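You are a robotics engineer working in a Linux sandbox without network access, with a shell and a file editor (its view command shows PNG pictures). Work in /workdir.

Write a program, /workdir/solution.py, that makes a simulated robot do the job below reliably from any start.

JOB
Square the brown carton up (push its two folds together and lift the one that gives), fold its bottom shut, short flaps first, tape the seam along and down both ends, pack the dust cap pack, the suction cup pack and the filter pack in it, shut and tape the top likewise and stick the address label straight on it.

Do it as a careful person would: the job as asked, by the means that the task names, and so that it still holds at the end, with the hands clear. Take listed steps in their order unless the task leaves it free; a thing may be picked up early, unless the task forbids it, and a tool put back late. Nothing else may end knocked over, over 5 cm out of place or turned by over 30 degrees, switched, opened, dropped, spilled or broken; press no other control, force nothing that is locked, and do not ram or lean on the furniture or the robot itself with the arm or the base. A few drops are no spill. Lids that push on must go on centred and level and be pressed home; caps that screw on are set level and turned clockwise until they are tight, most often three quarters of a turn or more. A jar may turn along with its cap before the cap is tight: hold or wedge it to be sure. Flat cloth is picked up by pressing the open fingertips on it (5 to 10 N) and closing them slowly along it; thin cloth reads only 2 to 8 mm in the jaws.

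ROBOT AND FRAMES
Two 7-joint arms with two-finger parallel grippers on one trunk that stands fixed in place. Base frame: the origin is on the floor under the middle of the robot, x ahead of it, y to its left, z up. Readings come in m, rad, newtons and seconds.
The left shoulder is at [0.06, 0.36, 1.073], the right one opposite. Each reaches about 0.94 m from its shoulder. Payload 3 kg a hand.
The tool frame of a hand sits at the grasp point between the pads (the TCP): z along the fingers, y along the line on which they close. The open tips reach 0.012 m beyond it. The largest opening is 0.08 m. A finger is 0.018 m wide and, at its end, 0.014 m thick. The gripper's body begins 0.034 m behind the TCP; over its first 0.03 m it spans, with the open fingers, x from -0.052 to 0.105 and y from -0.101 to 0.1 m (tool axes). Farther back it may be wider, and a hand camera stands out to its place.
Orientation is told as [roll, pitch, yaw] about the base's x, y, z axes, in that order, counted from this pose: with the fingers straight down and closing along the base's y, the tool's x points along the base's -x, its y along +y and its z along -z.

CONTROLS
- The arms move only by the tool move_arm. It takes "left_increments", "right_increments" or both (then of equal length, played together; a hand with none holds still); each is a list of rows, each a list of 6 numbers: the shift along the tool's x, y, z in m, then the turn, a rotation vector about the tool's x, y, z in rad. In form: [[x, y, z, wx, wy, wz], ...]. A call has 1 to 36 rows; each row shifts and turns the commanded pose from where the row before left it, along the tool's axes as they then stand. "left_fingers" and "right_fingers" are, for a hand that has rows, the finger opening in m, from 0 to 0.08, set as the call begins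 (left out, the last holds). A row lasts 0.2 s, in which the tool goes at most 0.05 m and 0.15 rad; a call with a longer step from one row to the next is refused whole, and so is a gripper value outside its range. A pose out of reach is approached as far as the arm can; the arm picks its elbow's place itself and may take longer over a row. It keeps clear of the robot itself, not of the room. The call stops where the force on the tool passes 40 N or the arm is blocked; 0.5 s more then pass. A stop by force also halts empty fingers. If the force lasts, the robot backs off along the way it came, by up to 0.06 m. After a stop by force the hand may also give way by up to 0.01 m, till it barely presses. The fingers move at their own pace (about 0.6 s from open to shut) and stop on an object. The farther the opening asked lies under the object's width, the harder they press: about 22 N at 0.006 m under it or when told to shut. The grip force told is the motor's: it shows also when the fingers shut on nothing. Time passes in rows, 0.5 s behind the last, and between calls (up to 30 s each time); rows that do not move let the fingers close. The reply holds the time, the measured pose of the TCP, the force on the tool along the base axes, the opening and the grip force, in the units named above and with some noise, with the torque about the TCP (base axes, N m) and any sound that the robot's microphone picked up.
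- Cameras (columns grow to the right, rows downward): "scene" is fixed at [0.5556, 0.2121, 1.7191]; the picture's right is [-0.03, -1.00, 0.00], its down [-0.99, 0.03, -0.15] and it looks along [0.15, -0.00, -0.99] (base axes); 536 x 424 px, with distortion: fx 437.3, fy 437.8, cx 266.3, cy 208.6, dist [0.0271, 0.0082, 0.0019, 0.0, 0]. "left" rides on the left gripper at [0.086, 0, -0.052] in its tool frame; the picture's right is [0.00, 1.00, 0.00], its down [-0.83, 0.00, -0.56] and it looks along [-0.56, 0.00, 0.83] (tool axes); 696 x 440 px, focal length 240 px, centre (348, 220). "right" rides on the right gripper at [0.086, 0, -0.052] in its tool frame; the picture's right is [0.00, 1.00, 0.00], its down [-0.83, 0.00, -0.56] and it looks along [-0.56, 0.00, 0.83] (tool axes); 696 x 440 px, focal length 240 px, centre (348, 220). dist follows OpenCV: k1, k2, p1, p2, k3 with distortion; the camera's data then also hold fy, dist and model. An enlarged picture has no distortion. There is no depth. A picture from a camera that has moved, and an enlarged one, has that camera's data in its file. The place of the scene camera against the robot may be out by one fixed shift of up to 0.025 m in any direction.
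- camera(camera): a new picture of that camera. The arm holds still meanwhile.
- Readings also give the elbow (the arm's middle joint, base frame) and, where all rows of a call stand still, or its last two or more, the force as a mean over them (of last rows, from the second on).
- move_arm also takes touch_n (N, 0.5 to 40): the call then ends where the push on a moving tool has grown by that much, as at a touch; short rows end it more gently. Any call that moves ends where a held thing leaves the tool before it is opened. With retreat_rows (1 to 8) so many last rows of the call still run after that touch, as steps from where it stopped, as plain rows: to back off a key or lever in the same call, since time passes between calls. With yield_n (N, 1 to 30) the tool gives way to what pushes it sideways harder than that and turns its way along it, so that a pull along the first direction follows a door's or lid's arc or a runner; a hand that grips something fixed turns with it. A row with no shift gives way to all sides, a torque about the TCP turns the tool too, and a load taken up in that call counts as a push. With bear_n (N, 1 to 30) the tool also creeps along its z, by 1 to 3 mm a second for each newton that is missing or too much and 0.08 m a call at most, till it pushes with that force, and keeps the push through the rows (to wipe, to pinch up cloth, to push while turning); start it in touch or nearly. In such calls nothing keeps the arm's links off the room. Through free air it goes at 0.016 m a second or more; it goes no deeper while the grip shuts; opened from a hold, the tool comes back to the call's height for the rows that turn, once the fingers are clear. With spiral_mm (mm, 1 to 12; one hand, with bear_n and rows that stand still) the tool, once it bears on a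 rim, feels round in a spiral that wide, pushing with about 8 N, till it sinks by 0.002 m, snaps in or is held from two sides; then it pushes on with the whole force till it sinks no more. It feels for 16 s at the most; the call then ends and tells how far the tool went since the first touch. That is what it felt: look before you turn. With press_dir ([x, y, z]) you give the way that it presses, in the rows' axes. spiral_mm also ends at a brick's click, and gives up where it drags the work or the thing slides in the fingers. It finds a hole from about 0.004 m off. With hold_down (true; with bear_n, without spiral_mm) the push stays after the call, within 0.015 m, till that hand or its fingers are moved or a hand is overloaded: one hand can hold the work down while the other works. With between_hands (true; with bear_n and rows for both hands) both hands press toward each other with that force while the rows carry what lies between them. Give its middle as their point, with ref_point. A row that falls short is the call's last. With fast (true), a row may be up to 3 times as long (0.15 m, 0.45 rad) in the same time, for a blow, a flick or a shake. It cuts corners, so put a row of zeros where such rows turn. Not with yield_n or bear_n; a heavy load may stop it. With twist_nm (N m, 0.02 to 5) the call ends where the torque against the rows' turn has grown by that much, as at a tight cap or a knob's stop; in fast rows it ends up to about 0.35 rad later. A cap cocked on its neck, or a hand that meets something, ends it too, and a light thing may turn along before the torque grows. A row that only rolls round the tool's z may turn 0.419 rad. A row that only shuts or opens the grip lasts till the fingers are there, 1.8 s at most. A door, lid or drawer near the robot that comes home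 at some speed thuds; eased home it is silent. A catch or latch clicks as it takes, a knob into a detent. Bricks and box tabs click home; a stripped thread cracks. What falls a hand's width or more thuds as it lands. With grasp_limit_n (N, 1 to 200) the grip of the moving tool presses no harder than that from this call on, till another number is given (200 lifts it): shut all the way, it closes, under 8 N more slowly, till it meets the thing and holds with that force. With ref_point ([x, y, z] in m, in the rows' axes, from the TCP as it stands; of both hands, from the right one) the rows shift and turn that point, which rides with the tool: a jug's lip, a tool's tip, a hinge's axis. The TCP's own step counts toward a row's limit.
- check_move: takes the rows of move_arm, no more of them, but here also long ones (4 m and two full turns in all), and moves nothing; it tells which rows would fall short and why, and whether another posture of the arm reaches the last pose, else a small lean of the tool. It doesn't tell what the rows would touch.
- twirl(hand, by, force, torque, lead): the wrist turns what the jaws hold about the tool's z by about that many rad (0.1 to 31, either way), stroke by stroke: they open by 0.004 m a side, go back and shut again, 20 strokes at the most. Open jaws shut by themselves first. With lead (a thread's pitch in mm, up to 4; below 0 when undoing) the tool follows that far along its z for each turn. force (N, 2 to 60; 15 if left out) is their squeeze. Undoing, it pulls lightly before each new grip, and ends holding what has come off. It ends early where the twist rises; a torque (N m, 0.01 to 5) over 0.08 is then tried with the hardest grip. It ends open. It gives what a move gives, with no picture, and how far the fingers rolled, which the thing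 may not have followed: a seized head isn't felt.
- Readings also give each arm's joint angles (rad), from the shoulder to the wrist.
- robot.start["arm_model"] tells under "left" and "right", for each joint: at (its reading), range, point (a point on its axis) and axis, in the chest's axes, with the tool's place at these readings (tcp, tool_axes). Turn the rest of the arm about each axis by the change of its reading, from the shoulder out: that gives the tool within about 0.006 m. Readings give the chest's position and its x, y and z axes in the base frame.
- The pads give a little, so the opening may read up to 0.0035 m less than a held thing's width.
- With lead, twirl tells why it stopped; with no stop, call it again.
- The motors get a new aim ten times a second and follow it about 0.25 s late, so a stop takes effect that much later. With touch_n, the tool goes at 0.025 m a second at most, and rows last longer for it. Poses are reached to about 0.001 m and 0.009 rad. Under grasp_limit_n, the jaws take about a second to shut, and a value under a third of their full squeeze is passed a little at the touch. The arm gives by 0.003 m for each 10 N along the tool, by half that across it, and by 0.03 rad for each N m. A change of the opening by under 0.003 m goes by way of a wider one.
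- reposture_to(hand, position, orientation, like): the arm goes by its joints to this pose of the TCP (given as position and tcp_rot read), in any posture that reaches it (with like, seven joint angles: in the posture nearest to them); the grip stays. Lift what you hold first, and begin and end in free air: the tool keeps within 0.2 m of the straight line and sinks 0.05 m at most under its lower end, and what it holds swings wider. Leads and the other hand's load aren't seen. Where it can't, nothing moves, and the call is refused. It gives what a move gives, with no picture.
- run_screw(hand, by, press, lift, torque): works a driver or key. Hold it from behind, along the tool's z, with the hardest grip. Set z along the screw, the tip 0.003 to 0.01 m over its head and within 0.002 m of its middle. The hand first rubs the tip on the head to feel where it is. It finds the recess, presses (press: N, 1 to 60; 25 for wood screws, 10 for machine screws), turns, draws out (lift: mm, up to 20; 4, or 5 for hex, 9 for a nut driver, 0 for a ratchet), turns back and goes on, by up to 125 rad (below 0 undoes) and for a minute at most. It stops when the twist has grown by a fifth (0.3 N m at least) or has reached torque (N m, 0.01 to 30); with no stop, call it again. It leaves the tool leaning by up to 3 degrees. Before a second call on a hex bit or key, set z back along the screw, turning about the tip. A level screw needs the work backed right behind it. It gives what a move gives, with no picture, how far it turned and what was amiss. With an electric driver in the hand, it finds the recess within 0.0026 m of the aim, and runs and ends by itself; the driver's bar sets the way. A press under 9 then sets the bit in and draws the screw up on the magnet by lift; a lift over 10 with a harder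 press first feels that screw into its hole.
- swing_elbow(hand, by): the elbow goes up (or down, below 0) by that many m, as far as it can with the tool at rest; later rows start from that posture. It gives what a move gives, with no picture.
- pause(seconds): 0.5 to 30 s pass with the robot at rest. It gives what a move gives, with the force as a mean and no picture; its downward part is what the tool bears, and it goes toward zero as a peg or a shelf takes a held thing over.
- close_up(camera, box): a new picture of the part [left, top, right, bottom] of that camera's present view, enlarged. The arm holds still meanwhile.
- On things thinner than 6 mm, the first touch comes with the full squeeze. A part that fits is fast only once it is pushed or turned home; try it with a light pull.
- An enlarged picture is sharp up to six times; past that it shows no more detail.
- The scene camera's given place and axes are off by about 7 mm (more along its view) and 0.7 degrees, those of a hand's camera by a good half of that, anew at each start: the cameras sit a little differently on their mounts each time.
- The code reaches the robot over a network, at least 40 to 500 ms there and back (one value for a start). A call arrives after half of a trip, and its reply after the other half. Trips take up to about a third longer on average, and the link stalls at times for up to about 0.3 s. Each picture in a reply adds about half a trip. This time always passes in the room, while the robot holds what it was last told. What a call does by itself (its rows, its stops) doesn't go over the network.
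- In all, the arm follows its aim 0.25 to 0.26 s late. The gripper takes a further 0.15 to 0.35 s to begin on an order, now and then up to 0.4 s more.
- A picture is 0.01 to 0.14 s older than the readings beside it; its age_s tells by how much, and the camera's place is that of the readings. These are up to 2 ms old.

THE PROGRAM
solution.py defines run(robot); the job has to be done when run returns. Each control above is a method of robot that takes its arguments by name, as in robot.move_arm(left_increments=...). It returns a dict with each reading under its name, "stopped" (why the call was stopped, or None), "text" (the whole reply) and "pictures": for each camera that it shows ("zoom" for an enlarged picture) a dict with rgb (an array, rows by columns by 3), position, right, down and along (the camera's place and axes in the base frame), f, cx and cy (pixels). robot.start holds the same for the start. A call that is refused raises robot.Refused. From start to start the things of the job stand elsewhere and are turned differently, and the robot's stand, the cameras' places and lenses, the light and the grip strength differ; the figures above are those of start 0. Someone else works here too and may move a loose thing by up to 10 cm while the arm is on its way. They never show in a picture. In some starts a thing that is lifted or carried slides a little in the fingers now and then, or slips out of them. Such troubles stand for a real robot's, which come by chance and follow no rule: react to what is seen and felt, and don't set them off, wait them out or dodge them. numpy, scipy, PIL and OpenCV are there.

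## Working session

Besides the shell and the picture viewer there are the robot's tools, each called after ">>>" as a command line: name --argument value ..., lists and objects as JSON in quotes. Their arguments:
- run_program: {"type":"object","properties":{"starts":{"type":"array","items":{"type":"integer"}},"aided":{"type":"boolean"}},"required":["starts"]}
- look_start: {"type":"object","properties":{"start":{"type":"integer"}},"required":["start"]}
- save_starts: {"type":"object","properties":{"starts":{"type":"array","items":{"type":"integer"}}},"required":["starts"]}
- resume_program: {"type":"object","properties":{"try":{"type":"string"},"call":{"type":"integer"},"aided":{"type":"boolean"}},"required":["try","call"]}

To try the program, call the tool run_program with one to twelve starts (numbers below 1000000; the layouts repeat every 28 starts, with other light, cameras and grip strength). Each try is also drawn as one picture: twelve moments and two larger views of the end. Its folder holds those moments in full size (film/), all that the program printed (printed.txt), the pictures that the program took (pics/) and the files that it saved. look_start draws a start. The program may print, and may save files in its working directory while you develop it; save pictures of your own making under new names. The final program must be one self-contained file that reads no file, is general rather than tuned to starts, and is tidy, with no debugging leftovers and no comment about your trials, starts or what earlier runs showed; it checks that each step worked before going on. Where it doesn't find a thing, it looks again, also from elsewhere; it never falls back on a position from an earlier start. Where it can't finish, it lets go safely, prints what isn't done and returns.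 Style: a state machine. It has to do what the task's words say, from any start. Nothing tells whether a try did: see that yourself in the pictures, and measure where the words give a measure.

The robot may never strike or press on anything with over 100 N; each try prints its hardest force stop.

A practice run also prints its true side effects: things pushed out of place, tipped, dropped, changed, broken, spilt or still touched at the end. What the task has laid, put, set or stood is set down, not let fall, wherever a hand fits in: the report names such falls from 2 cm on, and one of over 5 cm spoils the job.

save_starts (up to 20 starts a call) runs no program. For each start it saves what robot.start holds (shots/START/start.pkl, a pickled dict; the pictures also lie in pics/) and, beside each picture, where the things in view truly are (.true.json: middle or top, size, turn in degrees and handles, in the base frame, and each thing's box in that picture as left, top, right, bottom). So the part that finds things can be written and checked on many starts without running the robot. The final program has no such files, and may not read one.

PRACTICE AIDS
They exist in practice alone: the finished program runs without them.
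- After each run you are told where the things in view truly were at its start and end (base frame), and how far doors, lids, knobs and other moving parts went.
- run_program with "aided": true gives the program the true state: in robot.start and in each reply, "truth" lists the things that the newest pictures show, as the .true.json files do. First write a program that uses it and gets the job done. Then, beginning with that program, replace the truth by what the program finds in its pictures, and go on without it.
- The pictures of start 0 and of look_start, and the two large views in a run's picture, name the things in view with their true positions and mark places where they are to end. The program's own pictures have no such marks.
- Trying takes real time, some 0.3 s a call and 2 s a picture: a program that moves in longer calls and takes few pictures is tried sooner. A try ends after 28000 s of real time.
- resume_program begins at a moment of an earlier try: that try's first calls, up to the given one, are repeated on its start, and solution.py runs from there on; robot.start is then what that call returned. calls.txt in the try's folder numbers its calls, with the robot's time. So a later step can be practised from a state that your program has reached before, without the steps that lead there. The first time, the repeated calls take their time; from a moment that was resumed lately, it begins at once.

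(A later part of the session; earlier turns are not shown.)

```bash
cd /workdir; cat src/b4_sight.py src/c0_moves.py
```

```text
# ---------------------------------------------------------------- looking

# Places (x, y, z, yaw) from which the hands see the whole table.
OVERVIEWS = ({'left': (0.6, 0.47, 1.08, 0), 'right': (0.6, 0.03, 1.08, 0)},
             {'left': (0.72, 0.33, 1.08, -80), 'right': (0.66, -0.16, 1.08, 60)},
             {'left': (0.62, 0.68, 1.1, -20), 'right': (0.66, 0.05, 1.1, 165)})
NEAR = (0.11, 0.11, 30)
FINGER = ((-0.002, 0.014), (0.017, 0.014), (-0.002, -0.008), (0.04, -0.034), (0.01, -0.034))


def side_axes(hand, across, toward, slant):
    """A hand at its side of the carton, pointing along `toward` and inward, its camera outside."""
    outward = SIDE[hand] * across
    return axes(toward * sin(slant) - outward * cos(slant), outward)


def apart(one, other):
    return np.linalg.norm((one.middle - other.middle)[:2])


class Sight(Arms):

    def __init__(self, robot):
        super().__init__(robot)
        self.mount = {hand: np.zeros(4) for hand in HANDS}
        self.wood = {hand: np.zeros(3, np.float32) for hand in HANDS}
        self.table = None

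    def view(self, hand, hide_fingers=True):
        """A new picture from that hand, with colours told against the table's and the hands left out."""
        picture = self.call('camera', camera=hand)['pictures'][hand]
        p, R = self.pose(hand)
        view = View(picture['rgb'], vec(*picture['position']) + R @ self.mount[hand][:3],
                    np.column_stack([picture[key] for key in ('right', 'down', 'along')]) @ rot(Z, self.mount[hand][3]),
                    picture['f'], vec(picture['cx'], picture['cy']))
        view.colour -= self.wood[hand]
        for side in (-1, 1) if hide_fingers else ():
            view.hide(p + np.array([(x, side * (self.gap(hand) / 2 + y), z) for x in (-0.013, 0.013) for y, z in FINGER]) @ R.T)
        other = HANDS[hand == 'left']
        for part in np.split(hand_points(self.pose(other), self.gap(other)), [len(BODY)]):
            view.hide(part)
        return view

    def overview(self, places, hands=HANDS):
        self.travel({hand: (vec(*places[hand][:3]), down(places[hand][3])) for hand in hands}, fingers=0.08)
        return [self.view(hand) for hand in hands]

    def calibrate(self, hand):
        """Measures how that hand's camera sits on it."""
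        self.mount[hand] = np.zeros(4)
        for places in OVERVIEWS:
            self.travel({hand: (vec(*places[hand][:3]), down(places[hand][3]))}, fingers=0.08)
            error = mount_error(self.view(hand, False), self.pose(hand))
            if error is not None:
                self.mount[hand] = error
                return
        raise Trouble(f'the {hand} camera does not show its fingers')

    def search(self, what, fit, least, hands=HANDS, seen=()):
        """Tries the views at hand, then looks over the table from one side after another, until the fit is good."""
        for places in (None,) * bool(seen) + OVERVIEWS:
            found, contrast = fit(self.overview(places, hands) if places else seen)
            if contrast > least:
                return found
        raise Trouble(f'the {what} is not to be seen')

    def track(self, what, guess, look, fit, least, hands=HANDS):
        """Looks at a thing from near; follows it if it has been moved, and searches for it if it is gone."""
        for _ in range(4):
            found, contrast = fit(look(guess), guess, NEAR)
            if contrast < least:
                found = self.search(what, lambda views: fit(views, guess, (0.17, 0.22, 50)), 0.7 * least, hands)
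            elif apart(found, guess) < 0.04 and abs(found.yaw - guess.yaw) < 15:
                return found
            guess = found
        raise Trouble(f'the {what} is not to be seen clearly')

    def find_table(self, views):
        def fit(views):
            return locate(views, TABLE_EDGES, (0.55, -0.18, 0), (0.15, 0.15, 0), (0.01, 0.01, 1), 0.003)

        near, right, _ = self.search('table', fit, 0.12, seen=views)
        self.table = Table(near, right, right + TABLE_LENGTH)
        points = grid((near + 0.18, right + 0.5, TABLE), (0.15, 0.45, 0), (0.01, 0.01, 1))
        for hand, view in zip(HANDS, views):
            pixels = view.pixels(points)
            wood = np.median(sample(view.colour, pixels)[sample(view.open, pixels) > 0.99], axis=0) * np.float32([0, 1, 1])
            self.wood[hand] += wood
            view.colour -= wood

    def find_flat(self, guess):
        def look(flat):
            self.travel({'left': (level(flat.middle - 0.1 * X, 1.02), down())}, fingers=0.08)
            return [self.view('left')]

        return self.track('flat carton', guess, look, flat_in, 0.2)

    def look_at(self, carton, hands=HANDS):
        self.travel({hand: (level(carton.hull.at(0, SIDE[hand] * 0.12), TABLE + carton.size[2] + 0.16),
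                            side_axes(hand, carton.across, -Z, 90)) for hand in hands}, fingers=0.08)
        return [self.view(hand) for hand in hands]

    def find_carton(self, guess, hands=HANDS, stances=()):
        """The carton, in the stance of the guess or in whichever of these fits best."""
        def fit(views, near, spans):
            fits = [carton_in(views, Carton(near.middle, near.yaw, stance), spans) for stance in stances or [guess.stance]]
            return max(fits, key=lambda found: found[1])

        return self.track('carton', guess, lambda carton: self.look_at(carton, hands), fit, 0.17, hands)

    def missing_tape(self, carton):
        """The name of a face on which the tape does not show all along, if there is one."""
        top = carton.at(up=LONG_CREASE + CARD / 2)
        views = self.look_at(carton)
        if not all(tape_shows(views, top + along * carton.along, carton.across) for along in np.linspace(-0.1, 0.1, 9)):
            return 'seam'
        self.withdraw('right')
        for name, way in (('near end', -1), ('far end', 1)):
            self.travel({'left': (level(carton.at(way * 0.13), top[2] + 0.06), down(carton.yaw - 90 - way * 90))})
            views = [self.view('left')]
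            if not all(tape_shows(views, top + way * (LONG + CARD) / 2 * carton.along - depth * Z, carton.across) for depth in (0.015, 0.035)):
                return name
        return None


# ---------------------------------------------------------------- handling the carton

ASKEW = 25

TIP = vec(0, 0, 0.012)
UPPER_EDGE, LOWER_EDGE = vec(-0.009, 0, 0.012), vec(0.009, 0, 0.012)
INNER_EDGE = vec(0, 0.04, 0.0115)
ROLLER = vec(-0.1786, -0.032, 0.004)
GUN_HOLD = Hold(turn=-12)

# Joint angles in which the arms leave each other room while the left one tapes and the right one holds the seam.
POSTURE = {'left': (-0.2, 0.8, 0.7, 1.4, -0.5, 0.9, -0.4), 'right': (0.35, 0.9, 0.3, 1.0, 0.65, 1.0, -1.52)}


def sliding_way(first, last, fixtures, packs):
    """Places on a way from the first to the last, bowed so that it keeps clear of other things."""
    def way(bow):
        return [Block(first.middle + s * (last.middle - first.middle) + sin(180 * s) * bow,
                      first.yaw + s * (last.yaw - first.yaw), first.size) for s in np.linspace(0, 1, 9)]

    def room(way, block):
        return np.clip(min(block.gap_to(place) for place in way[1:-1]), -0.01, 0.01)

    ways = [way(0 * X)] + [way(size * heading(angle)) for size in (0.015, 0.03) for angle in range(90, 271, 45)]
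    return max(ways, key=lambda way: sum(5 * room(way, block) for block in fixtures) + sum(room(way, pack) for pack in packs))


def gun_grasp(gun, up=0.0, hold=GUN_HOLD):
    return hold.placed(level(gun.at(-0.037, -0.019), TABLE + 0.033 + up), np.zeros(3), down(gun.yaw))


def label_grasp(label, back=0.0, up=0.0):
    R = axes(label.along * cos(30) - Z * sin(30), -label.across)
    return placed(level(label.at(-0.015 - back), TABLE + LABEL[2] + 0.002 + up), vec(0, 0, 0.031), R)


def on_long_flap(hand, carton, angle, reach=0.055, gap=0.0, slant=43):
    """A fingertip on the outside of that hand's long flap, folded in by the angle, this far from its crease."""
    outward = SIDE[hand] * carton.across
    flap, normal = Z * cos(angle) - outward * sin(angle), outward * cos(angle) + Z * sin(angle)
    R = side_axes(hand, rot(Z, -ASKEW if hand == 'right' else 0) @ carton.across, -Z, slant)
    gap += CARD / 2 + (0.009 * abs(normal @ R[:, 0]) if reach < FLAP else 0)
    point = carton.at(0.038, SIDE[hand] * SHORT / 2, LONG_CREASE) + reach * flap + gap * normal
    return placed(point, TIP + vec(0, -0.014 * np.sign(R[:, 1] @ carton.along), 0), R)


def spoke(flat, angle):
    """The direction from the flat carton's lower crease to its left fold, once that is lifted by the angle."""
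    return Z * sin(angle) - flat.along * cos(angle)


def both(pose_of, values):
    """The ways of both hands through pose_of(hand, value)."""
    return {hand: [pose_of(hand, value) for value in values] for hand in HANDS}


def sweep(first, last, step):
    return np.linspace(first, last, max(1, math.ceil(abs(last - first) / step)) + 1)[1:]


class Handling(Sight):

    def drag(self, way):
        """Slides the flat carton through these places under the left hand's fingertips."""
        def pose(flat, up):
            creep = np.clip(0.8 * (flat.yaw - way[0].yaw), -20, 20)
            return placed(flat.at(0.025, 0, 0.0045 + up), TIP, down(flat.yaw + 90 + creep))

        self.go('left', pose(way[0], 0.1), pose(way[0], 0.015), fingers=0.08)
        self.shift('left', -0.025 * Z, step=0.002, touch_n=3)
        self.shift('left', 0 * Z, hold=5, bear_n=8, press=-Z)
        up = self.pose('left')[0][2] - pose(way[0], 0)[0][2]
        self.go('left', *[pose(flat, up) for flat in way[1:]], step=0.007, turn=0.03, bear_n=8, press=-Z)
        self.shift('left', 0.03 * Z, step=0.01)

    def lifter(self, flat, point, tilt):
        """The left hand with the inside of its left fingertip at this point of the carton's left fold."""
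        return placed(point, INNER_EDGE, rot(flat.across, -tilt) @ down(flat.yaw + 90))

    def push_open(self, flat):
        """Pushes the folds together and lifts the left one, until its long wall stands nearly upright."""
        def stop(out, up):
            return level(flat.at(FLAT[0] / 2 + out), TABLE + up), rot(flat.across, 48) @ down(flat.yaw)

        def lifter(up):
            return self.lifter(flat, level(flat.at(-FLAT[0] / 2 - 0.012), TABLE + up), 10)

        def lift(first, last):
            start = self.point('left', INNER_EDGE) - LONG * spoke(flat, first)
            push = self.force('left') @ spoke(flat, first)
            require(first < 20 or push > 1, 'the fold slipped off the finger')
            inward = np.clip(0.0006 * (np.interp(last, [16, 28, 80], [20, 9, 7]) - push), -0.004, 0.004)
            self.go('left', *[self.lifter(flat, start + (LONG - inward * (a - first) / (last - first)) * spoke(flat, a),
                                          np.interp(a, [0, 30, 50, 75], [10, 20, 20, 6]))
                              for a in sweep(first, last, min(2, (last - first) / 3))])

        self.move({'left': [lifter(0.1), lifter(0.012)], 'right': [stop(0.025, 0.15), stop(0.025, 0.025)]},
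                  fingers={'left': 0.08, 'right': 0.04})
        for hand, up in (('left', 0.001), ('right', 0.003)):
            self.shift(hand, -0.018 * Z, step=0.001, touch_n=2)
            self.shift(hand, up * Z)
        self.shift_both(lambda h: (0.026 if h == 'left' else -0.011) * flat.along, step=0.003)
        angles = (0, 1, 3, 6, 9, 12, 15, 19, 24, 30, 38, 46, 54, 62, 69, 75)
        for first, last in zip(angles, angles[1:]):
            try:
                lift(first, last)
            except Trouble:
                self.shift('left', 0 * Z, hold=4, bear_n=6, press=-spoke(flat, last))
                lift(min(last - 1, math.degrees(math.asin((self.point('left', INNER_EDGE)[2] - TABLE - 0.006) / LONG))), last)
        self.shift('left', 0 * Z, hold=5, bear_n=8, press=-spoke(flat, 85))
        self.go('right', *[(self.pose('right')[0] + out * flat.along + up * Z, None) for out, up in ((0.025, 0.005), (0.1, 0.12))])

    def bend_walls(self, flat, farthest):
        """Bends the opened carton well past square and keeps it there, so that it springs back to square.

        The left fingertip rides on the upper left edge; the right hand props the upper right one."""
        def arc(first, last, share=1.0):
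            start = self.point('left', INNER_EDGE)
            return [start + LONG * (spoke(flat, a) - spoke(flat, first)) * vec(share, share, 1) for a in sweep(first, last, 1.5)]

        def lifter(points):
            return [self.lifter(flat, point, 6) for point in points]

        def prop(point):
            return placed(point + (SHORT + 0.003) * flat.along, vec(-0.009, 0, 0), side_axes('right', -flat.along, -Z, 42))

        def bear(first, last, newtons):
            self.go('left', *lifter(arc(first, last)), hold=3, bear_n=newtons, press=-spoke(flat, (first + last) / 2))

        def angle():
            return 90 + math.degrees(math.acos(min(1, (self.point('left', INNER_EDGE)[2] - TABLE - 0.002) / LONG)))

        self.go('right', (level(flat.at(0.42), 1.0), side_axes('right', -flat.along, -Z, 60)))
        for first in (82, 92, 102):
            bear(first, first + 10, 6)
        way = arc(angle(), farthest, 0.8)
        self.go('right', prop(way[-1] + 0.04 * flat.along), prop(way[-1]), step=0.02)
        self.go('left', *lifter(way))
        self.call('pause', seconds=30)
        way = arc(angle(), 122)
        self.move({'left': lifter(way), 'right': [prop(point) for point in way]})
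        bear(angle(), 110, 4)
        bear(angle(), 91, 4)
        self.shift('left', 0.012 * Z, step=0.001)
        self.shift('left', 0.08 * Z)

    def carry(self, carton, goal, tip, grip=(0.0, 0.0)):
        """Squeezes the long walls between both hands and sets the carton down at the goal.

        On the way it is tipped away from the robot by `tip` degrees. `grip` is where it is held: along, up."""
        lean = -55 if tip else -10

        def grasp(hand, spread, lean=lean, rise=0.0):
            toward = -Z * cos(lean) - carton.along * sin(lean)
            point = carton.at(grip[0], SIDE[hand] * (SHORT / 2 + CARD / 2 + spread), grip[1] + rise)
            return placed(point, UPPER_EDGE, side_axes(hand, carton.across, toward, 42))

        self.move({h: [grasp(h, 0.06, lean / 2, 0.14), grasp(h, 0.035, rise=0.04), grasp(h, 0.018)] for h in HANDS}, fingers=0.04)
        self.move(both(grasp, [0.003]), step=0.003)
        squeeze = dict(bear_n=7, between_hands=True)
        self.shift_both(lambda h: 0 * Z, hold=10, **squeeze)
        held = {hand: self.pose(hand) for hand in HANDS}
        width = (self.point('left', UPPER_EDGE) - self.point('right', UPPER_EDGE)) @ carton.across
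        require(abs(width - SHORT) < 0.02, 'the carton is not between the hands')

        def carried(hand, state):
            middle, yaw, angle = state
            turn = rot(Z, yaw - carton.yaw) @ rot(carton.across, angle)
            return middle + turn @ (held[hand][0] - carton.middle), turn @ held[hand][1]

        high = TABLE + 0.18 if tip else carton.middle[2] + 0.015
        way = [(level(carton.middle, high), carton.yaw, 0)]
        way += [(level(carton.middle + s * (goal.middle - carton.middle), high),
                 carton.yaw + s * (goal.yaw - carton.yaw), tip * s) for s in sweep(0, 1, 1 / 15)]
        self.move(both(carried, way + [(goal.at(up=0.008), goal.yaw, tip)]), step=0.015, **squeeze)
        for up in (0.003, 0.001, -0.001, -0.003, -0.005, -0.007):
            self.move(both(carried, [(goal.at(up=up), goal.yaw, tip)]), step=0.001, hold=3, **squeeze)
            if self.force('left')[2] + self.force('right')[2] > 2:
                break
        self.shift_both(lambda h: SIDE[h] * 0.012 * goal.across, step=0.003)
        self.shift_both(lambda h: SIDE[h] * 0.03 * goal.across + 0.09 * Z)

    def fold_short_flaps(self, carton):
        """Each hand bends one short flap in well past level, so that it springs back less."""
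        def pose(hand, angle, reach=0.04, gap=0.0):
            outward, lean = SIDE[hand] * carton.along, np.interp(angle, [20, 90], [0, 15])
            R = axes(-Z * cos(lean) - outward * sin(lean), SIDE[hand] * carton.across)
            flap, normal = Z * cos(angle) - outward * sin(angle), outward * cos(angle) + Z * sin(angle)
            gap += CARD / 2 + 0.007 * abs(sin(angle - 90 + lean))
            point = carton.at(SIDE[hand] * LONG / 2, 0, SHORT_CREASE) + reach * flap + gap * normal
            return placed(point, vec(0, -0.047 * np.sign(R[:, 1] @ outward), 0.012), R)

        self.move({h: [(level(self.pose(h)[0], carton.middle[2] + 0.19), None), pose(h, 0, 0.14, 0.014), pose(h, 0, 0.045, 0.014)]
                   for h in HANDS}, fingers=0.08)
        self.move(both(pose, sweep(-5, 124, 5)))
        self.call('pause', seconds=6)
        self.move(both(pose, sweep(124, 55, 8)))
        self.shift_both(lambda h: 0.09 * Z)

    def take_seam_posture(self, carton):
        """Brings the right hand above its long flap, in the posture that leaves the left arm room."""
        above = within_reach('right', *on_long_flap('right', carton, 0, 0.15, 0.025))
        rising = within_reach('right', level(self.pose('right')[0], above[0][2]), self.pose('right')[1])
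        self.move({'left': [(carton.at(0.03, 0.2, 0.19), None)], 'right': [(None, None), rising, above]},
                  fingers={'left': 0.08, 'right': 0.002}, slack=0.03)
        self.reposture('right', above, POSTURE['right'])

    def cover_short_flaps(self, carton):
        """The left hand keeps the short flaps down until the right long flap has begun to cover them."""
        def on_edge(angle, gap=0.0):
            return on_long_flap('right', carton, angle, FLAP, gap, 50)

        def holding(up):
            return placed(carton.at(0, 0.05, SHORT_CREASE + CARD / 2 + up), UPPER_EDGE, side_axes('left', carton.across, -Z, 102))

        self.take_seam_posture(carton)
        self.go('right', within_reach('right', *on_long_flap('right', carton, 0, 0.11, 0.025)), on_edge(0, 0.02))
        self.go('left', holding(0.13), holding(0.045), fingers=0.08)
        self.go('left', holding(-0.002), step=0.004)
        self.go('right', on_edge(0, -0.005), step=0.003)
        self.shift('right', 0 * Z, hold=5, bear_n=10, press=-Z)
        for first in (3, 17):
            offset = self.pose('right')[0] - on_edge(first)[0]
            require(offset[2] > -0.006, 'the long flap slipped off the finger')
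            self.go('right', *[(on_edge(a)[0] + offset, None) for a in sweep(first, first + 14, 2)],
                    bear_n=10, press=-Z * cos(first + 14) - carton.across * sin(first + 14))
        self.go('left', holding(0.125), step=0.015)

    def fold_long_flaps(self, carton, left_angle):
        """Folds the right long flap on from 30 degrees, then the left one. The right hand ends on the seam and keeps both shut."""
        self.go('left', on_long_flap('left', carton, left_angle, 0.115, 0.035), on_long_flap('left', carton, left_angle, gap=0.015),
                fingers=0.03)
        self.go('right', *[on_long_flap('right', carton, a, np.interp(a, [32, 62], [FLAP, 0.06]), 0, np.interp(a, [32, 62], [50, 43]))
                           for a in sweep(32, 90, 3)])
        self.shift('right', 0 * Z, hold=6, bear_n=12, press=-Z, hold_down=True)
        self.go('left', *[on_long_flap('left', carton, a) for a in sweep(left_angle - 5, 92, 4)], hold=2)
        self.shift('left', 0 * Z, hold=6, bear_n=15, press=-Z, hold_down=True)
        to_seam = (carton.middle - self.point('right', LOWER_EDGE)) @ carton.across
        self.shift('right', to_seam * carton.across, step=0.003, hold=2, bear_n=5, press=-Z, fingers=0.05)
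        self.shift('right', 0 * Z, hold=8, bear_n=13, press=-Z, hold_down=True)
        self.shift('left', 0.02 * Z, step=0.004)
        self.shift('left', 0.1 * Z + 0.12 * carton.across)

    def open_left_flap(self, carton):
        """Bends the left long flap outward to make room for a hand; the right hand steadies the carton."""
        def hook(angle, reach=0.055, gap=0.0):
            flap, normal = Z * cos(angle) + carton.across * sin(angle), Z * sin(angle) - carton.across * cos(angle)
            point = carton.at(-0.02, SHORT / 2, LONG_CREASE) + reach * flap + (CARD / 2 + gap) * normal
            return placed(point, LOWER_EDGE, side_axes('left', carton.across, -Z, 70))

        def pinch(up):
            return carton.at(-0.03, -SHORT / 2, LONG_CREASE + FLAP + up), down(carton.yaw)

        self.move({'left': [hook(0, 0.13, 0.018), hook(0, 0.055, 0.018)], 'right': [pinch(0.05), pinch(-0.012)]}, fingers=0.03)
        self.grip('right', 0.0)
        self.shift('right', 0 * Z, hold=5, bear_n=6, press=-Z, hold_down=True)
        self.go('left', *[hook(a) for a in sweep(-10, 85, 5)])
        self.call('pause', seconds=5)
        self.go('left', *[hook(a) for a in sweep(85, 35, 10)], hook(35, 0.1, 0.04))
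        self.grip('right', 0.03, 3)
        self.shift_both(lambda h: 0.08 * Z + (h == 'left') * 0.12 * carton.across)

    def lower_into(self, carton, along, roll, height):
        """Sets the held pack down in the carton, with the hand rolled toward the far end and its camera over the open flap."""
        R = rot(carton.across, -roll) @ rot(carton.along, 10) @ axes(-Z, carton.across)
        end = level(carton.at(along, 0.001 + 0.004 * roll / 35), height)
        lead = 0.01 * roll / 35 * carton.along
        way = [(level(end + lead, 0.97), R), (level(end + lead, 0.85), R), (level(end, 0.835), R)]
        self.go('left', (level(self.pose('left')[0], 1.0), None), (level(end, 1.02), R))
        self.go('left', way[0])
        self.go('left', *way[1:], step=0.008)
        self.go('left', (end, R), step=0.002, touch_n=3)
        self.grip('left', self.gap('left') + 0.01, 4)
        self.go('left', *way[::-1], step=0.015)
```

```bash
cd /workdir; cat src/c1_tools.py src/d0_packs.py
```

```text
# ---------------------------------------------------------------- handling the tape gun and the label

TAIL, LABEL_SIDE = 0.046, -0.028


def out_of_reach(gun):
    """The shift that brings the gun within reach of the left hand."""
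    return within_reach('left', *gun_grasp(gun))[0] - gun_grasp(gun)[0]


class Sticking(Handling):

    def find_gun(self, guess):
        def look(gun):
            above = within_reach('left', *gun_grasp(gun, 0.15))
            self.travel({'left': (level(above[0], 1.0), above[1])}, fingers=0.08)
            self.reposture('left', above, POSTURE['left'])
            return [self.view('left')]

        return self.track('tape gun', guess, look, gun_in, 0.4, ['left'])

    def gun_hold(self):
        """How the gun lies in the left hand now."""
        hold = handle_in(self.view('left'), self.pose('left'))
        require(hold and abs(self.gap('left') - HANDLE_WIDTH) < 0.006, 'the tape gun is not in the hand')
        return hold

    def grip_gun(self, gun, hold=GUN_HOLD):
        self.go('left', within_reach('left', *gun_grasp(gun, 0.045, hold)), fingers=0.042)
        require(not self.go('left', gun_grasp(gun, 0, hold), step=0.005, touch_n=8), 'something is in the way of the fingers')
        self.grip('left', 0.0, 8)
        require(abs(self.gap('left') - HANDLE_WIDTH) < 0.005, 'the tape gun is not in the hand')

    def slide_gun(self, gun, by):
        """Slides the gun over the table by the rear of its handle, which is in reach where its middle is not."""
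        self.grip_gun(Block(gun.at(-0.07), gun.yaw, GUN), Hold())
        self.shift('left', by, step=0.01)
        self.grip('left', 0.042, 3)
        self.shift('left', 0.05 * Z)
        return Block(gun.middle + by, gun.yaw, GUN)

    def raise_gun(self, gun, carton):
        """Brings the gun upright beside the carton. It is never lifted level: so its weight would twist it in the fingers."""
        p, R = gun_grasp(gun)
        edge = level(gun.at(0, -0.062), TABLE)
        rolled = [(edge + turn @ (p - edge), turn @ R) for turn in (rot(gun.along, angle) for angle in sweep(0, 35, 5))]
        self.go('left', *rolled, (rolled[-1][0] + 0.03 * Z, None), step=0.01)
        beside = GUN_HOLD.placed(level(carton.at(0, 0.25), carton.middle[2] + 0.11), ROLLER,
                                 rot(carton.across, -10) @ axes(-carton.across, Z))
        way = [(level(p + share * (beside[0] - p), height), rot(heading(gun.yaw + axis), 38) @ R)
               for share, height, axis in ((0.1, 0.9, 0), (0.3, 0.98, -50), (0.5, 1.04, -100), (0.7, 1.08, -140))]
        self.go('left', *way, beside, turn=0.1)

    def put_gun_down(self, place):
        """Lays the gun down as near to the place as the arm reaches; returns where that is."""
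        self.go('left', within_reach('left', *gun_grasp(place, 0.22)), turn=0.1, slack=0.03)
        hold = handle_in(self.view('left'), self.pose('left')) or GUN_HOLD
        place = Block(place.middle + out_of_reach(place), place.yaw, GUN)
        self.go('left', within_reach('left', *gun_grasp(place, 0.025, hold)), slack=0.015)
        self.shift('left', -0.04 * Z, step=0.002, touch_n=6)
        self.grip('left', 0.042, 4)
        self.go('left', within_reach('left', *gun_grasp(place, 0.15, hold)), step=0.02, slack=0.03)
        return place

    def lay_tape(self, carton, hold):
        """Runs the gun up the near wall, along the seam and down the far wall, and cuts the tape there.

        `hold` tells how the gun lies in the left hand. The right hand starts on the seam. The push and the
        gun's lean are kept such that the gun is levered as little as can be in the fingers."""
        ahead, top, roller = carton.along, LONG_CREASE + CARD / 2, hold.point(ROLLER)
        on_walls = np.clip(0.21 * self.reply['left_grip_force'], 4.8, 6)

        def gun(along, up, lean, across=0.0):
            return hold.placed(carton.at(along, across, top + up), ROLLER, rot(carton.across, lean) @ axes(-carton.across, Z))

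        def where():
            offset = self.point('left', roller) - carton.at(up=top)
            return offset @ ahead, offset[2]

        def roll(along, up, lean, normal, rows=0, most=7.5, **options):
            """Rolls on while pressing on a face; `normal` is 0 for the top and -90 or 90 for the walls."""
            toward = -Z * cos(normal) - ahead * sin(normal)
            push = min(most, np.interp(normal, [-90, -45, 0, 45, 90], [on_walls, 6, 7.5, 5.5, on_walls - 0.8]))
            if np.linalg.norm(self.force('left')) < 2:  # A wrist that feels next to nothing counts the push from here on.
                push = max(1, push + (self.force('left') - weight) @ toward)
            self.go('left', gun(along, up, lean), step=0.004, turn=0.04, hold=rows, press=toward, bear_n=float(push), slack=0.015, **options)

        def round_edge(first, leans, done):
            """Rolls round an edge in short steps, each along the face on which the roller is felt to bear; returns the last lean."""
            normal, farthest, lean = first, first, leans[0]
            for _ in range(24):
                (along, up), lag = where(), np.interp(farthest - first, [15, 45, 80], leans) - lean
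                lag = min(lag, 0.8 * self.roll_left('left') - 3)
                stride, lean = 0.0035 * (lag < 14), lean + min(lag, 14)
                roll(along + stride * cos(normal), up - stride * sin(normal), lean, normal, 3)
                felt = (self.force('left') - weight) @ np.column_stack([ahead, Z])
                normal = math.degrees(math.atan2(*felt)) + 10 if np.linalg.norm(felt) > 2 else normal + 25
                normal = float(np.clip(normal, first, first + 90))
                farthest = max(farthest, normal)
                if normal > first + 80 and done(*where()):
                    break
            return lean

        def move_right_hand_aside():
            self.shift('right', 0.025 * Z, step=0.005)
            self.shift('right', -0.065 * carton.across, step=0.02)
            self.shift('right', -0.021 * Z, step=0.004)
            self.shift('right', 0 * Z, hold=8, bear_n=14, press=-Z, hold_down=True)

        def cut():
            self.heard = ''
            for lean in (62, 48, 42, 37, 32, 27):
                roll(where()[0], -TAIL, lean, 90, 3, most=4)
                if 'snap' in self.heard:
                    return

        def leave():
            along, up = where()
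            along += np.sign(along) * 0.025
            self.go('left', (self.point('left', 0 * Z) + np.sign(along) * 0.025 * ahead, None), step=0.005, slack=0.05)
            self.go('left', gun(along, 0.06, np.clip(200 * along, -25, 30)), gun(0.05, 0.08, 0, 0.22), step=0.025, slack=0.03)

        self.go('left', gun(0, 0.05, -10, 0.18), gun(-0.15, 0.04, -25), gun(-0.145, -TAIL, -42), turn=0.1, hold=5)
        weight = self.force('left')
        try:
            self.go('left', gun(-0.13, -TAIL, -42), step=0.003)
            roll(-0.128, -TAIL, -42, -90, 14)
            near = where()[0]
            require(abs(near + 0.126) < 0.02, 'the roller does not meet the near wall')
            roll(near, -0.005, -42, -90)
            round_edge(-90, (-42, -35, -10), lambda along, up: along > near + 0.018)
            roll(max(near + 0.03, where()[0]), where()[1], -8, 0, 4, hold_down=True)
            move_right_hand_aside()
            for along, lean in ((-0.03, 8), (0.04, 22), (0.075, 38), (near + 0.228, 50)):
                roll(along, where()[1], lean, 0)
            lean = round_edge(0, (50, 76, 76), lambda along, up: up < -0.008)
            roll(where()[0], -TAIL, lean, 90)
            cut()
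        finally:
            leave()
        self.shift('right', 0.02 * Z, step=0.005)
        self.shift('right', 0.12 * Z - 0.1 * carton.across - 0.1 * X)

    def find_label(self, guess):
        def look(label):
            self.travel({'right': label_grasp(label, 0.04, 0.06)}, fingers=0.056)
            return [self.view('right')]

        return self.track('label', guess, look, label_in, 0.3, ['right'])

    def take_label(self, label):
        """Pinches the end that stands out from the feeder and peels the label off."""
        self.go('right', label_grasp(label, 0.04), fingers=0.056)
        self.go('right', label_grasp(label), step=0.008)
        self.grip('right', 0.0, 7)
        self.go('right', *[label_grasp(label, *place) for place in ((0.03, 0.005), (0.06, 0.035), (0.09, 0.085))], step=0.005)

    def label_hold(self, carton):
        """How the label lies in the right hand, seen from above by the left one; None if it is not there."""
        self.travel({'right': (carton.at(-0.074, LABEL_SIDE, 0.172), axes(carton.along * cos(30) - Z * sin(30), -carton.across))})
        self.travel({'left': (carton.at(0.07, LABEL_SIDE, 0.25), down(carton.yaw - 180))}, fingers=0.08)
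        hold, contrast = hold_in(self.view('left'), self.pose('right'), HELD_LABEL_EDGES, (0.016, 0.016, 24))
        self.shift('left', 0.1 * carton.across)
        return hold if contrast > 0.22 else None

    def lay_label(self, carton, hold):
        """Sets the label's free end on the carton, lowers the rest, and lets go while the left hand holds that end down."""
        top = LONG_CREASE + CARD / 2

        def lowered(angle, pitch, up=0.0):
            point = carton.at(0.057 - 0.072 * cos(angle), LABEL_SIDE, top + 0.002 + 0.072 * sin(angle) + up)
            return hold.placed(point, vec(0, 0, 0.043), axes(carton.along * cos(pitch) - Z * sin(pitch), -carton.across))

        def finger(up, along=0.034, across=0.0):
            R = side_axes('left', rot(Z, -70) @ carton.across, -Z, 59)
            return placed(carton.at(along, LABEL_SIDE + across, top + up), LOWER_EDGE, R)

        self.travel({'left': finger(0.06, 0.08, 0.06)}, fingers=0.002)
        self.go('right', lowered(42, 30, 0.03))
        self.go('right', *[lowered(*at) for at in ((42, 30), (35, 33), (25, 40), (12, 47))], step=0.005)
        self.go('left', finger(0.025, 0.05), finger(0.005), step=0.015)
        self.shift('left', 0 * Z, hold=8, bear_n=10, press=-Z, hold_down=True)
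        self.grip('right', 0.012, 3)
        self.shift('right', -0.03 * self.pose('right')[1][:, 2], step=0.003)
        self.shift('right', 0.05 * Z - 0.1 * carton.along - 0.1 * carton.across)
        self.shift('left', 0.03 * Z, step=0.006)

    def press_label(self, label):
        """Presses the label on with both fingertips, from its far end to its near one."""
        for along in (0.038, 0.0, -0.038):
            p, R = placed(level(label.at(along), TABLE + label.size[2]), TIP, down(label.yaw - 180))
            self.go('left', (level(self.pose('left')[0], p[2] + 0.035), None), (p + 0.035 * Z, R), (p + 0.005 * Z, R), step=0.015, fingers=0.022)
            self.shift('left', 0 * Z, hold=8, bear_n=10, press=-Z)
        self.shift('left', 0.03 * Z, step=0.006)


# ---------------------------------------------------------------- handling the packs

def pose_cost(hand, pose, opening, obstacles):
    """Zero for a pose with room and reach to spare; None if the hand cannot take it."""
    reach = min(reach_left(hand, pose), reach_left(hand, (pose[0] + 0.05 * Z, pose[1])))
    if reach < 0.005:
        return None
    points = hand_points(pose, opening)
    room = min([points[:, 2].min() - TABLE] + [block.distance(points) for block in obstacles])
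    return None if room < 0.005 else 150 * max(0, 0.013 - room) + 30 * max(0, 0.02 - reach)


def ranked(choices, cost_of):
    """The choices whose cost is not None, cheapest first."""
    rated = [(cost_of(choice), choice) for choice in choices]
    return [choice for cost, choice in sorted((r for r in rated if r[0] is not None), key=lambda r: r[0])]


class Grasp:
    """A grasp of a pack across its width, from above: pitched about the closing line, rolled about the pack's length."""

    def __init__(self, hand, flip, pitch=0, roll=0, slide=0.0):
        self.hand, self.flip, self.pitch, self.roll, self.slide = hand, flip, pitch, roll, slide
        self.effort = abs(pitch) / 30 + abs(roll) / 15 + abs(slide) / 0.04

    def opening(self, pack):
        return min(0.08, pack.size[1] + 0.018 + 0.0005 * abs(self.roll))

    def holding(self, pack):
        """The tool's pose once the pack, at this place, lies true between the pads."""
        yaw, depth = pack.yaw + self.flip, 0.002 + 0.0003 * abs(self.roll) + 0.0001 * abs(self.pitch)
        p = pack.at(up=pack.size[2] / 2 - depth) - self.slide * heading(yaw)
        return p, rot(heading(yaw + 90), self.pitch) @ down(yaw)

    def aimed(self, pack):
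        p, R = self.holding(pack)
        return p, rot(pack.along, self.roll) @ R

    def cost(self, pack, obstacles, setting_down=False):
        cost = pose_cost(self.hand, self.holding(pack) if setting_down else self.aimed(pack), self.opening(pack), obstacles)
        return None if cost is None else cost + self.effort


PLAIN_GRASPS = [Grasp(hand, flip) for hand in HANDS for flip in (0, 180)]
ALL_GRASPS = [Grasp(hand, flip, pitch, roll, slide) for hand in HANDS for flip in (0, 180)
              for pitch in (0, -12, 12, -24, 24) for roll in (0, -10, 10) for slide in (0, -0.02, 0.02)]

# Where each pack goes in the carton: the grasp's slide, the hand's place along the carton, and its roll toward the far end.
PLACES = {'dust cap pack': (0.015, 0.043, 36), 'suction cup pack': (0.0, -0.002, 0), 'filter pack': (0.0, -0.002, 0)}


def shapes(name):
    """The pack's size when it lies flat, on its side and on its end."""
    length, width, height = PACKS[name]
    return (length, width, height), (length, height, width), (width, height, length)


class Packing(Sticking):

    def __init__(self, robot):
        super().__init__(robot)
        self.packs, self.packed, self.carried = {}, {}, None
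        self.flat = self.carton = self.gun = self.label = None

    def spot_pack(self, name, views, area, sizes):
        """The pack in these views and how clearly it shows; the gun and the standing carton have like colours."""
        views = [view.near(view.open > 0, 0) for view in views]
        for view in views:
            for block in [self.gun] + ([self.carton.hull] if self.carton else []):
                view.hide(corners(block))
        pack, contrast, density = pack_in(views, name, area, sizes)
        return pack, min(contrast, 2 * density)

    def search_pack(self, name, sizes, seen=()):
        area = (self.table.near - 0.02, self.table.right - 0.05, self.table.near + 0.42, self.table.left)
        return self.search(name, lambda views: self.spot_pack(name, views, area, sizes), 0.17, seen=seen)

    def find_pack(self, name, hand):
        before = self.packs[name]
        area = np.r_[before.middle[:2] - 0.13, before.middle[:2] + 0.13].clip(self.table.right - 0.05)
        pack, clearness = self.spot_pack(name, [self.view(hand)], area, [before.size])
        if clearness < 0.27:
            pack = self.search_pack(name, shapes(name))
        return Block(pack.middle, wrap(pack.yaw, before.yaw, 180), pack.size)

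    def fixtures(self):
        return [self.label, Block(self.label.at(0.026), self.label.yaw, FEEDER), self.gun]

    def obstacles(self, but=None):
        others = [pack for name, pack in self.packs.items() if name != but]
        return others + self.fixtures() + [self.carton.hull if self.carton else self.flat]

    def in_the_way(self, pack):
        """Whether the pack lies where the carton and the hands will work, or out of reach behind that."""
        zones = [Block(self.spot + vec(0.02, 0.16, 0), 0, (0.3, 0.77, 0.04)), Block(self.spot + vec(0.3, 0.26, 0), 0, (0.3, 0.6, 0.04))]
        return min(zone.gap_to(pack) for zone in zones) < 0.003

    def free(self, pack, obstacles, room):
        outline = pack.outline()
        return (outline[:, 0].min() > self.table.near - 0.003 and self.table.right - 0.003 < outline[:, 1].min()
                and outline[:, 1].max() < self.table.left and min(block.gap_to(pack) for block in obstacles) > room)

    def packing_grasp(self, name, pack):
        grasps = [Grasp('left', flip, slide=PLACES[name][0]) for flip in (0, 180)]
        return next(iter(ranked(grasps, lambda grasp: grasp.cost(pack, self.obstacles(name)))), None)

    def plan_move(self, name, parking):
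        """A grasp of the pack and a place to set it down: out of the way if parking, else fit for the packing grasp."""
        pack, obstacles = self.packs[name], self.obstacles(name)
        grasps = ranked(ALL_GRASPS, lambda grasp: grasp.cost(pack, obstacles))[:20]

        def slot_cost(slot):
            if not self.free(slot, obstacles, 0.025) or parking and self.in_the_way(slot):
                return None
            grasp = self.packing_grasp(name, slot)
            if grasp is None:
                return 3 + slot.middle[0] if parking else None
            return grasp.cost(slot, obstacles) + slot.middle[0] + 0.5 * np.linalg.norm(slot.middle - self.spot)

        rows = np.r_[self.table.right + np.arange(0.025, 0.2, 0.015), self.spot[1] + np.arange(0.58, 0.75, 0.04)]
        slots = ranked([Block((x, y), yaw, pack.size) for x in self.table.near + np.arange(0.05, 0.32, 0.02) for y in rows
                        for yaw in (0, 90, 180, 270)] if grasps else [], slot_cost)
        options = []
        for grasp in grasps:
            for slot in slots:
                cost = grasp.cost(slot, obstacles, True)
                if cost is not None and cost < grasp.effort + 0.3:
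                    options.append((grasp.cost(pack, obstacles) + slot_cost(slot), grasp, slot))
                    break
        return min(options, key=lambda option: option[0])[1:] if options else None

    def plan_slide(self, name):
        """A fingertip pose on the pack, and a short slide after which the pack is easy to grasp."""
        pack, obstacles = self.packs[name], self.obstacles(name)

        def fingertip(hand, yaw, lean):
            return hand, placed(pack.at(up=pack.size[2] / 2 + 0.0002 * abs(lean)), TIP, rot(heading(yaw + 90), lean) @ down(yaw))

        def touch_cost(touch, shift=0 * Z):
            hand, (p, R) = touch
            cost = pose_cost(hand, (p + shift, R), 0.01, obstacles)
            return None if cost is None else cost + 1 + R[2, 2]

        touches = ranked([fingertip(hand, yaw, lean) for hand in HANDS for yaw in range(0, 360, 20) for lean in range(-40, 41, 10)],
                         touch_cost)
        room = min(0.005, min(block.gap_to(pack) for block in obstacles) - 0.001)
        for length in (0.03, 0.05, 0.08, 0.11, 0.15):
            for angle in sorted(range(0, 360, 15), key=cos):
                shift = length * heading(angle)
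                way = [Block(pack.middle + share * shift, pack.yaw, pack.size) for share in sweep(0, 1, 0.01 / length)]
                if all(self.free(place, obstacles, room) for place in way) and any(
                        (grasp.cost(way[-1], obstacles) or 0) < 0.1 and grasp.cost(way[-1], obstacles) is not None for grasp in PLAIN_GRASPS):
                    for touch in touches:
                        if None not in (touch_cost(touch, shift / 2), touch_cost(touch, shift)):
                            return *touch, shift
        return None

    def hover(self, name, hand, pose):
        """Looks at the pack from above the pose; tells whether it still lies where it was seen before."""
        before = self.packs[name]
        self.withdraw(*[other for other in HANDS if other != hand])
        self.travel({hand: (pose[0] + 0.14 * Z, pose[1])}, fingers=0.08)
        self.packs[name] = self.find_pack(name, hand)
        pack = self.packs[name]
        return apart(pack, before) < 0.008 and abs(pack.yaw - before.yaw) < 8 and (pack.size == before.size).all()

    def lift(self, name, grasp):
        pack, hand = self.packs[name], grasp.hand
        p, R = grasp.aimed(pack)
        self.go(hand, (p + 0.045 * Z, R), fingers=grasp.opening(pack))
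        self.carried = name, grasp
        require(not self.go(hand, (p, R), step=0.005, touch_n=8), 'something is in the way of the fingers')
        self.grip(hand, 0.0, 6)
        self.shift(hand, 0.07 * Z, step=0.015)
        require(self.holds_pack(), f'the {name} is not in the hand')

    def holds_pack(self):
        name, grasp = self.carried
        return abs(self.gap(grasp.hand) - self.packs[name].size[1]) < 0.008 and self.reply[grasp.hand + '_grip_force'] > 8

    def set_down(self, place):
        (name, grasp), height = self.carried, ABOVE_ALL if self.carton else TABLE + 0.17
        hand, (p, R) = grasp.hand, grasp.holding(place)
        self.go(hand, within_reach(hand, level(self.pose(hand)[0], height), self.pose(hand)[1]),
                within_reach(hand, level(p, height), R), (p + 0.05 * Z, R), (p + 0.02 * Z, R))
        self.go(hand, (p - 0.008 * Z, R), step=0.002, touch_n=3)
        require(self.holds_pack(), f'the {name} is not in the hand')
        self.grip(hand, min(0.08, self.gap(hand) + 0.016), 4)
        self.packs[name], self.carried = place, None
        self.shift(hand, 0.05 * Z, step=0.02)

    def move_pack(self, name, parking):
        """Sets the pack down in a better place; tells whether there was a way to try."""
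        plan = self.plan_move(name, parking)
        if plan and self.hover(name, plan[0].hand, plan[0].aimed(self.packs[name])):
            self.lift(name, plan[0])
            self.set_down(plan[1])
        return bool(plan)

    def slide_pack(self, name):
        """Draws the pack out of a tight place with a fingertip; tells whether there was a way to try."""
        plan, before = self.plan_slide(name), self.packs[name]
        if plan and self.hover(name, *plan[:2]):
            hand, (p, R), shift = plan
            pack = self.packs[name]
            self.go(hand, (p + pack.middle - before.middle + 0.015 * Z, R), fingers=0.01)
            self.shift(hand, -0.025 * Z, step=0.002, touch_n=2)
            self.shift(hand, 0 * Z, hold=3, bear_n=5, press=-Z)
            self.shift(hand, shift, step=0.006, bear_n=5, press=-Z)
            self.shift(hand, 0.04 * Z, step=0.01)
            self.packs[name] = Block(pack.middle + shift, pack.yaw, pack.size)
        return bool(plan)

    def improve(self, names, parking):
        """One step toward a better place for one of these packs; failing that, a neighbour makes way.

        Tells whether there was a step to try."""
        neighbours = [other for other in self.packs if other not in names
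                      and any(self.packs[other].gap_to(self.packs[name]) < 0.08 for name in names)]
        return any(any(self.move_pack(name, parking) for name in group) or any(map(self.slide_pack, group))
                   for group in (names, neighbours))
```

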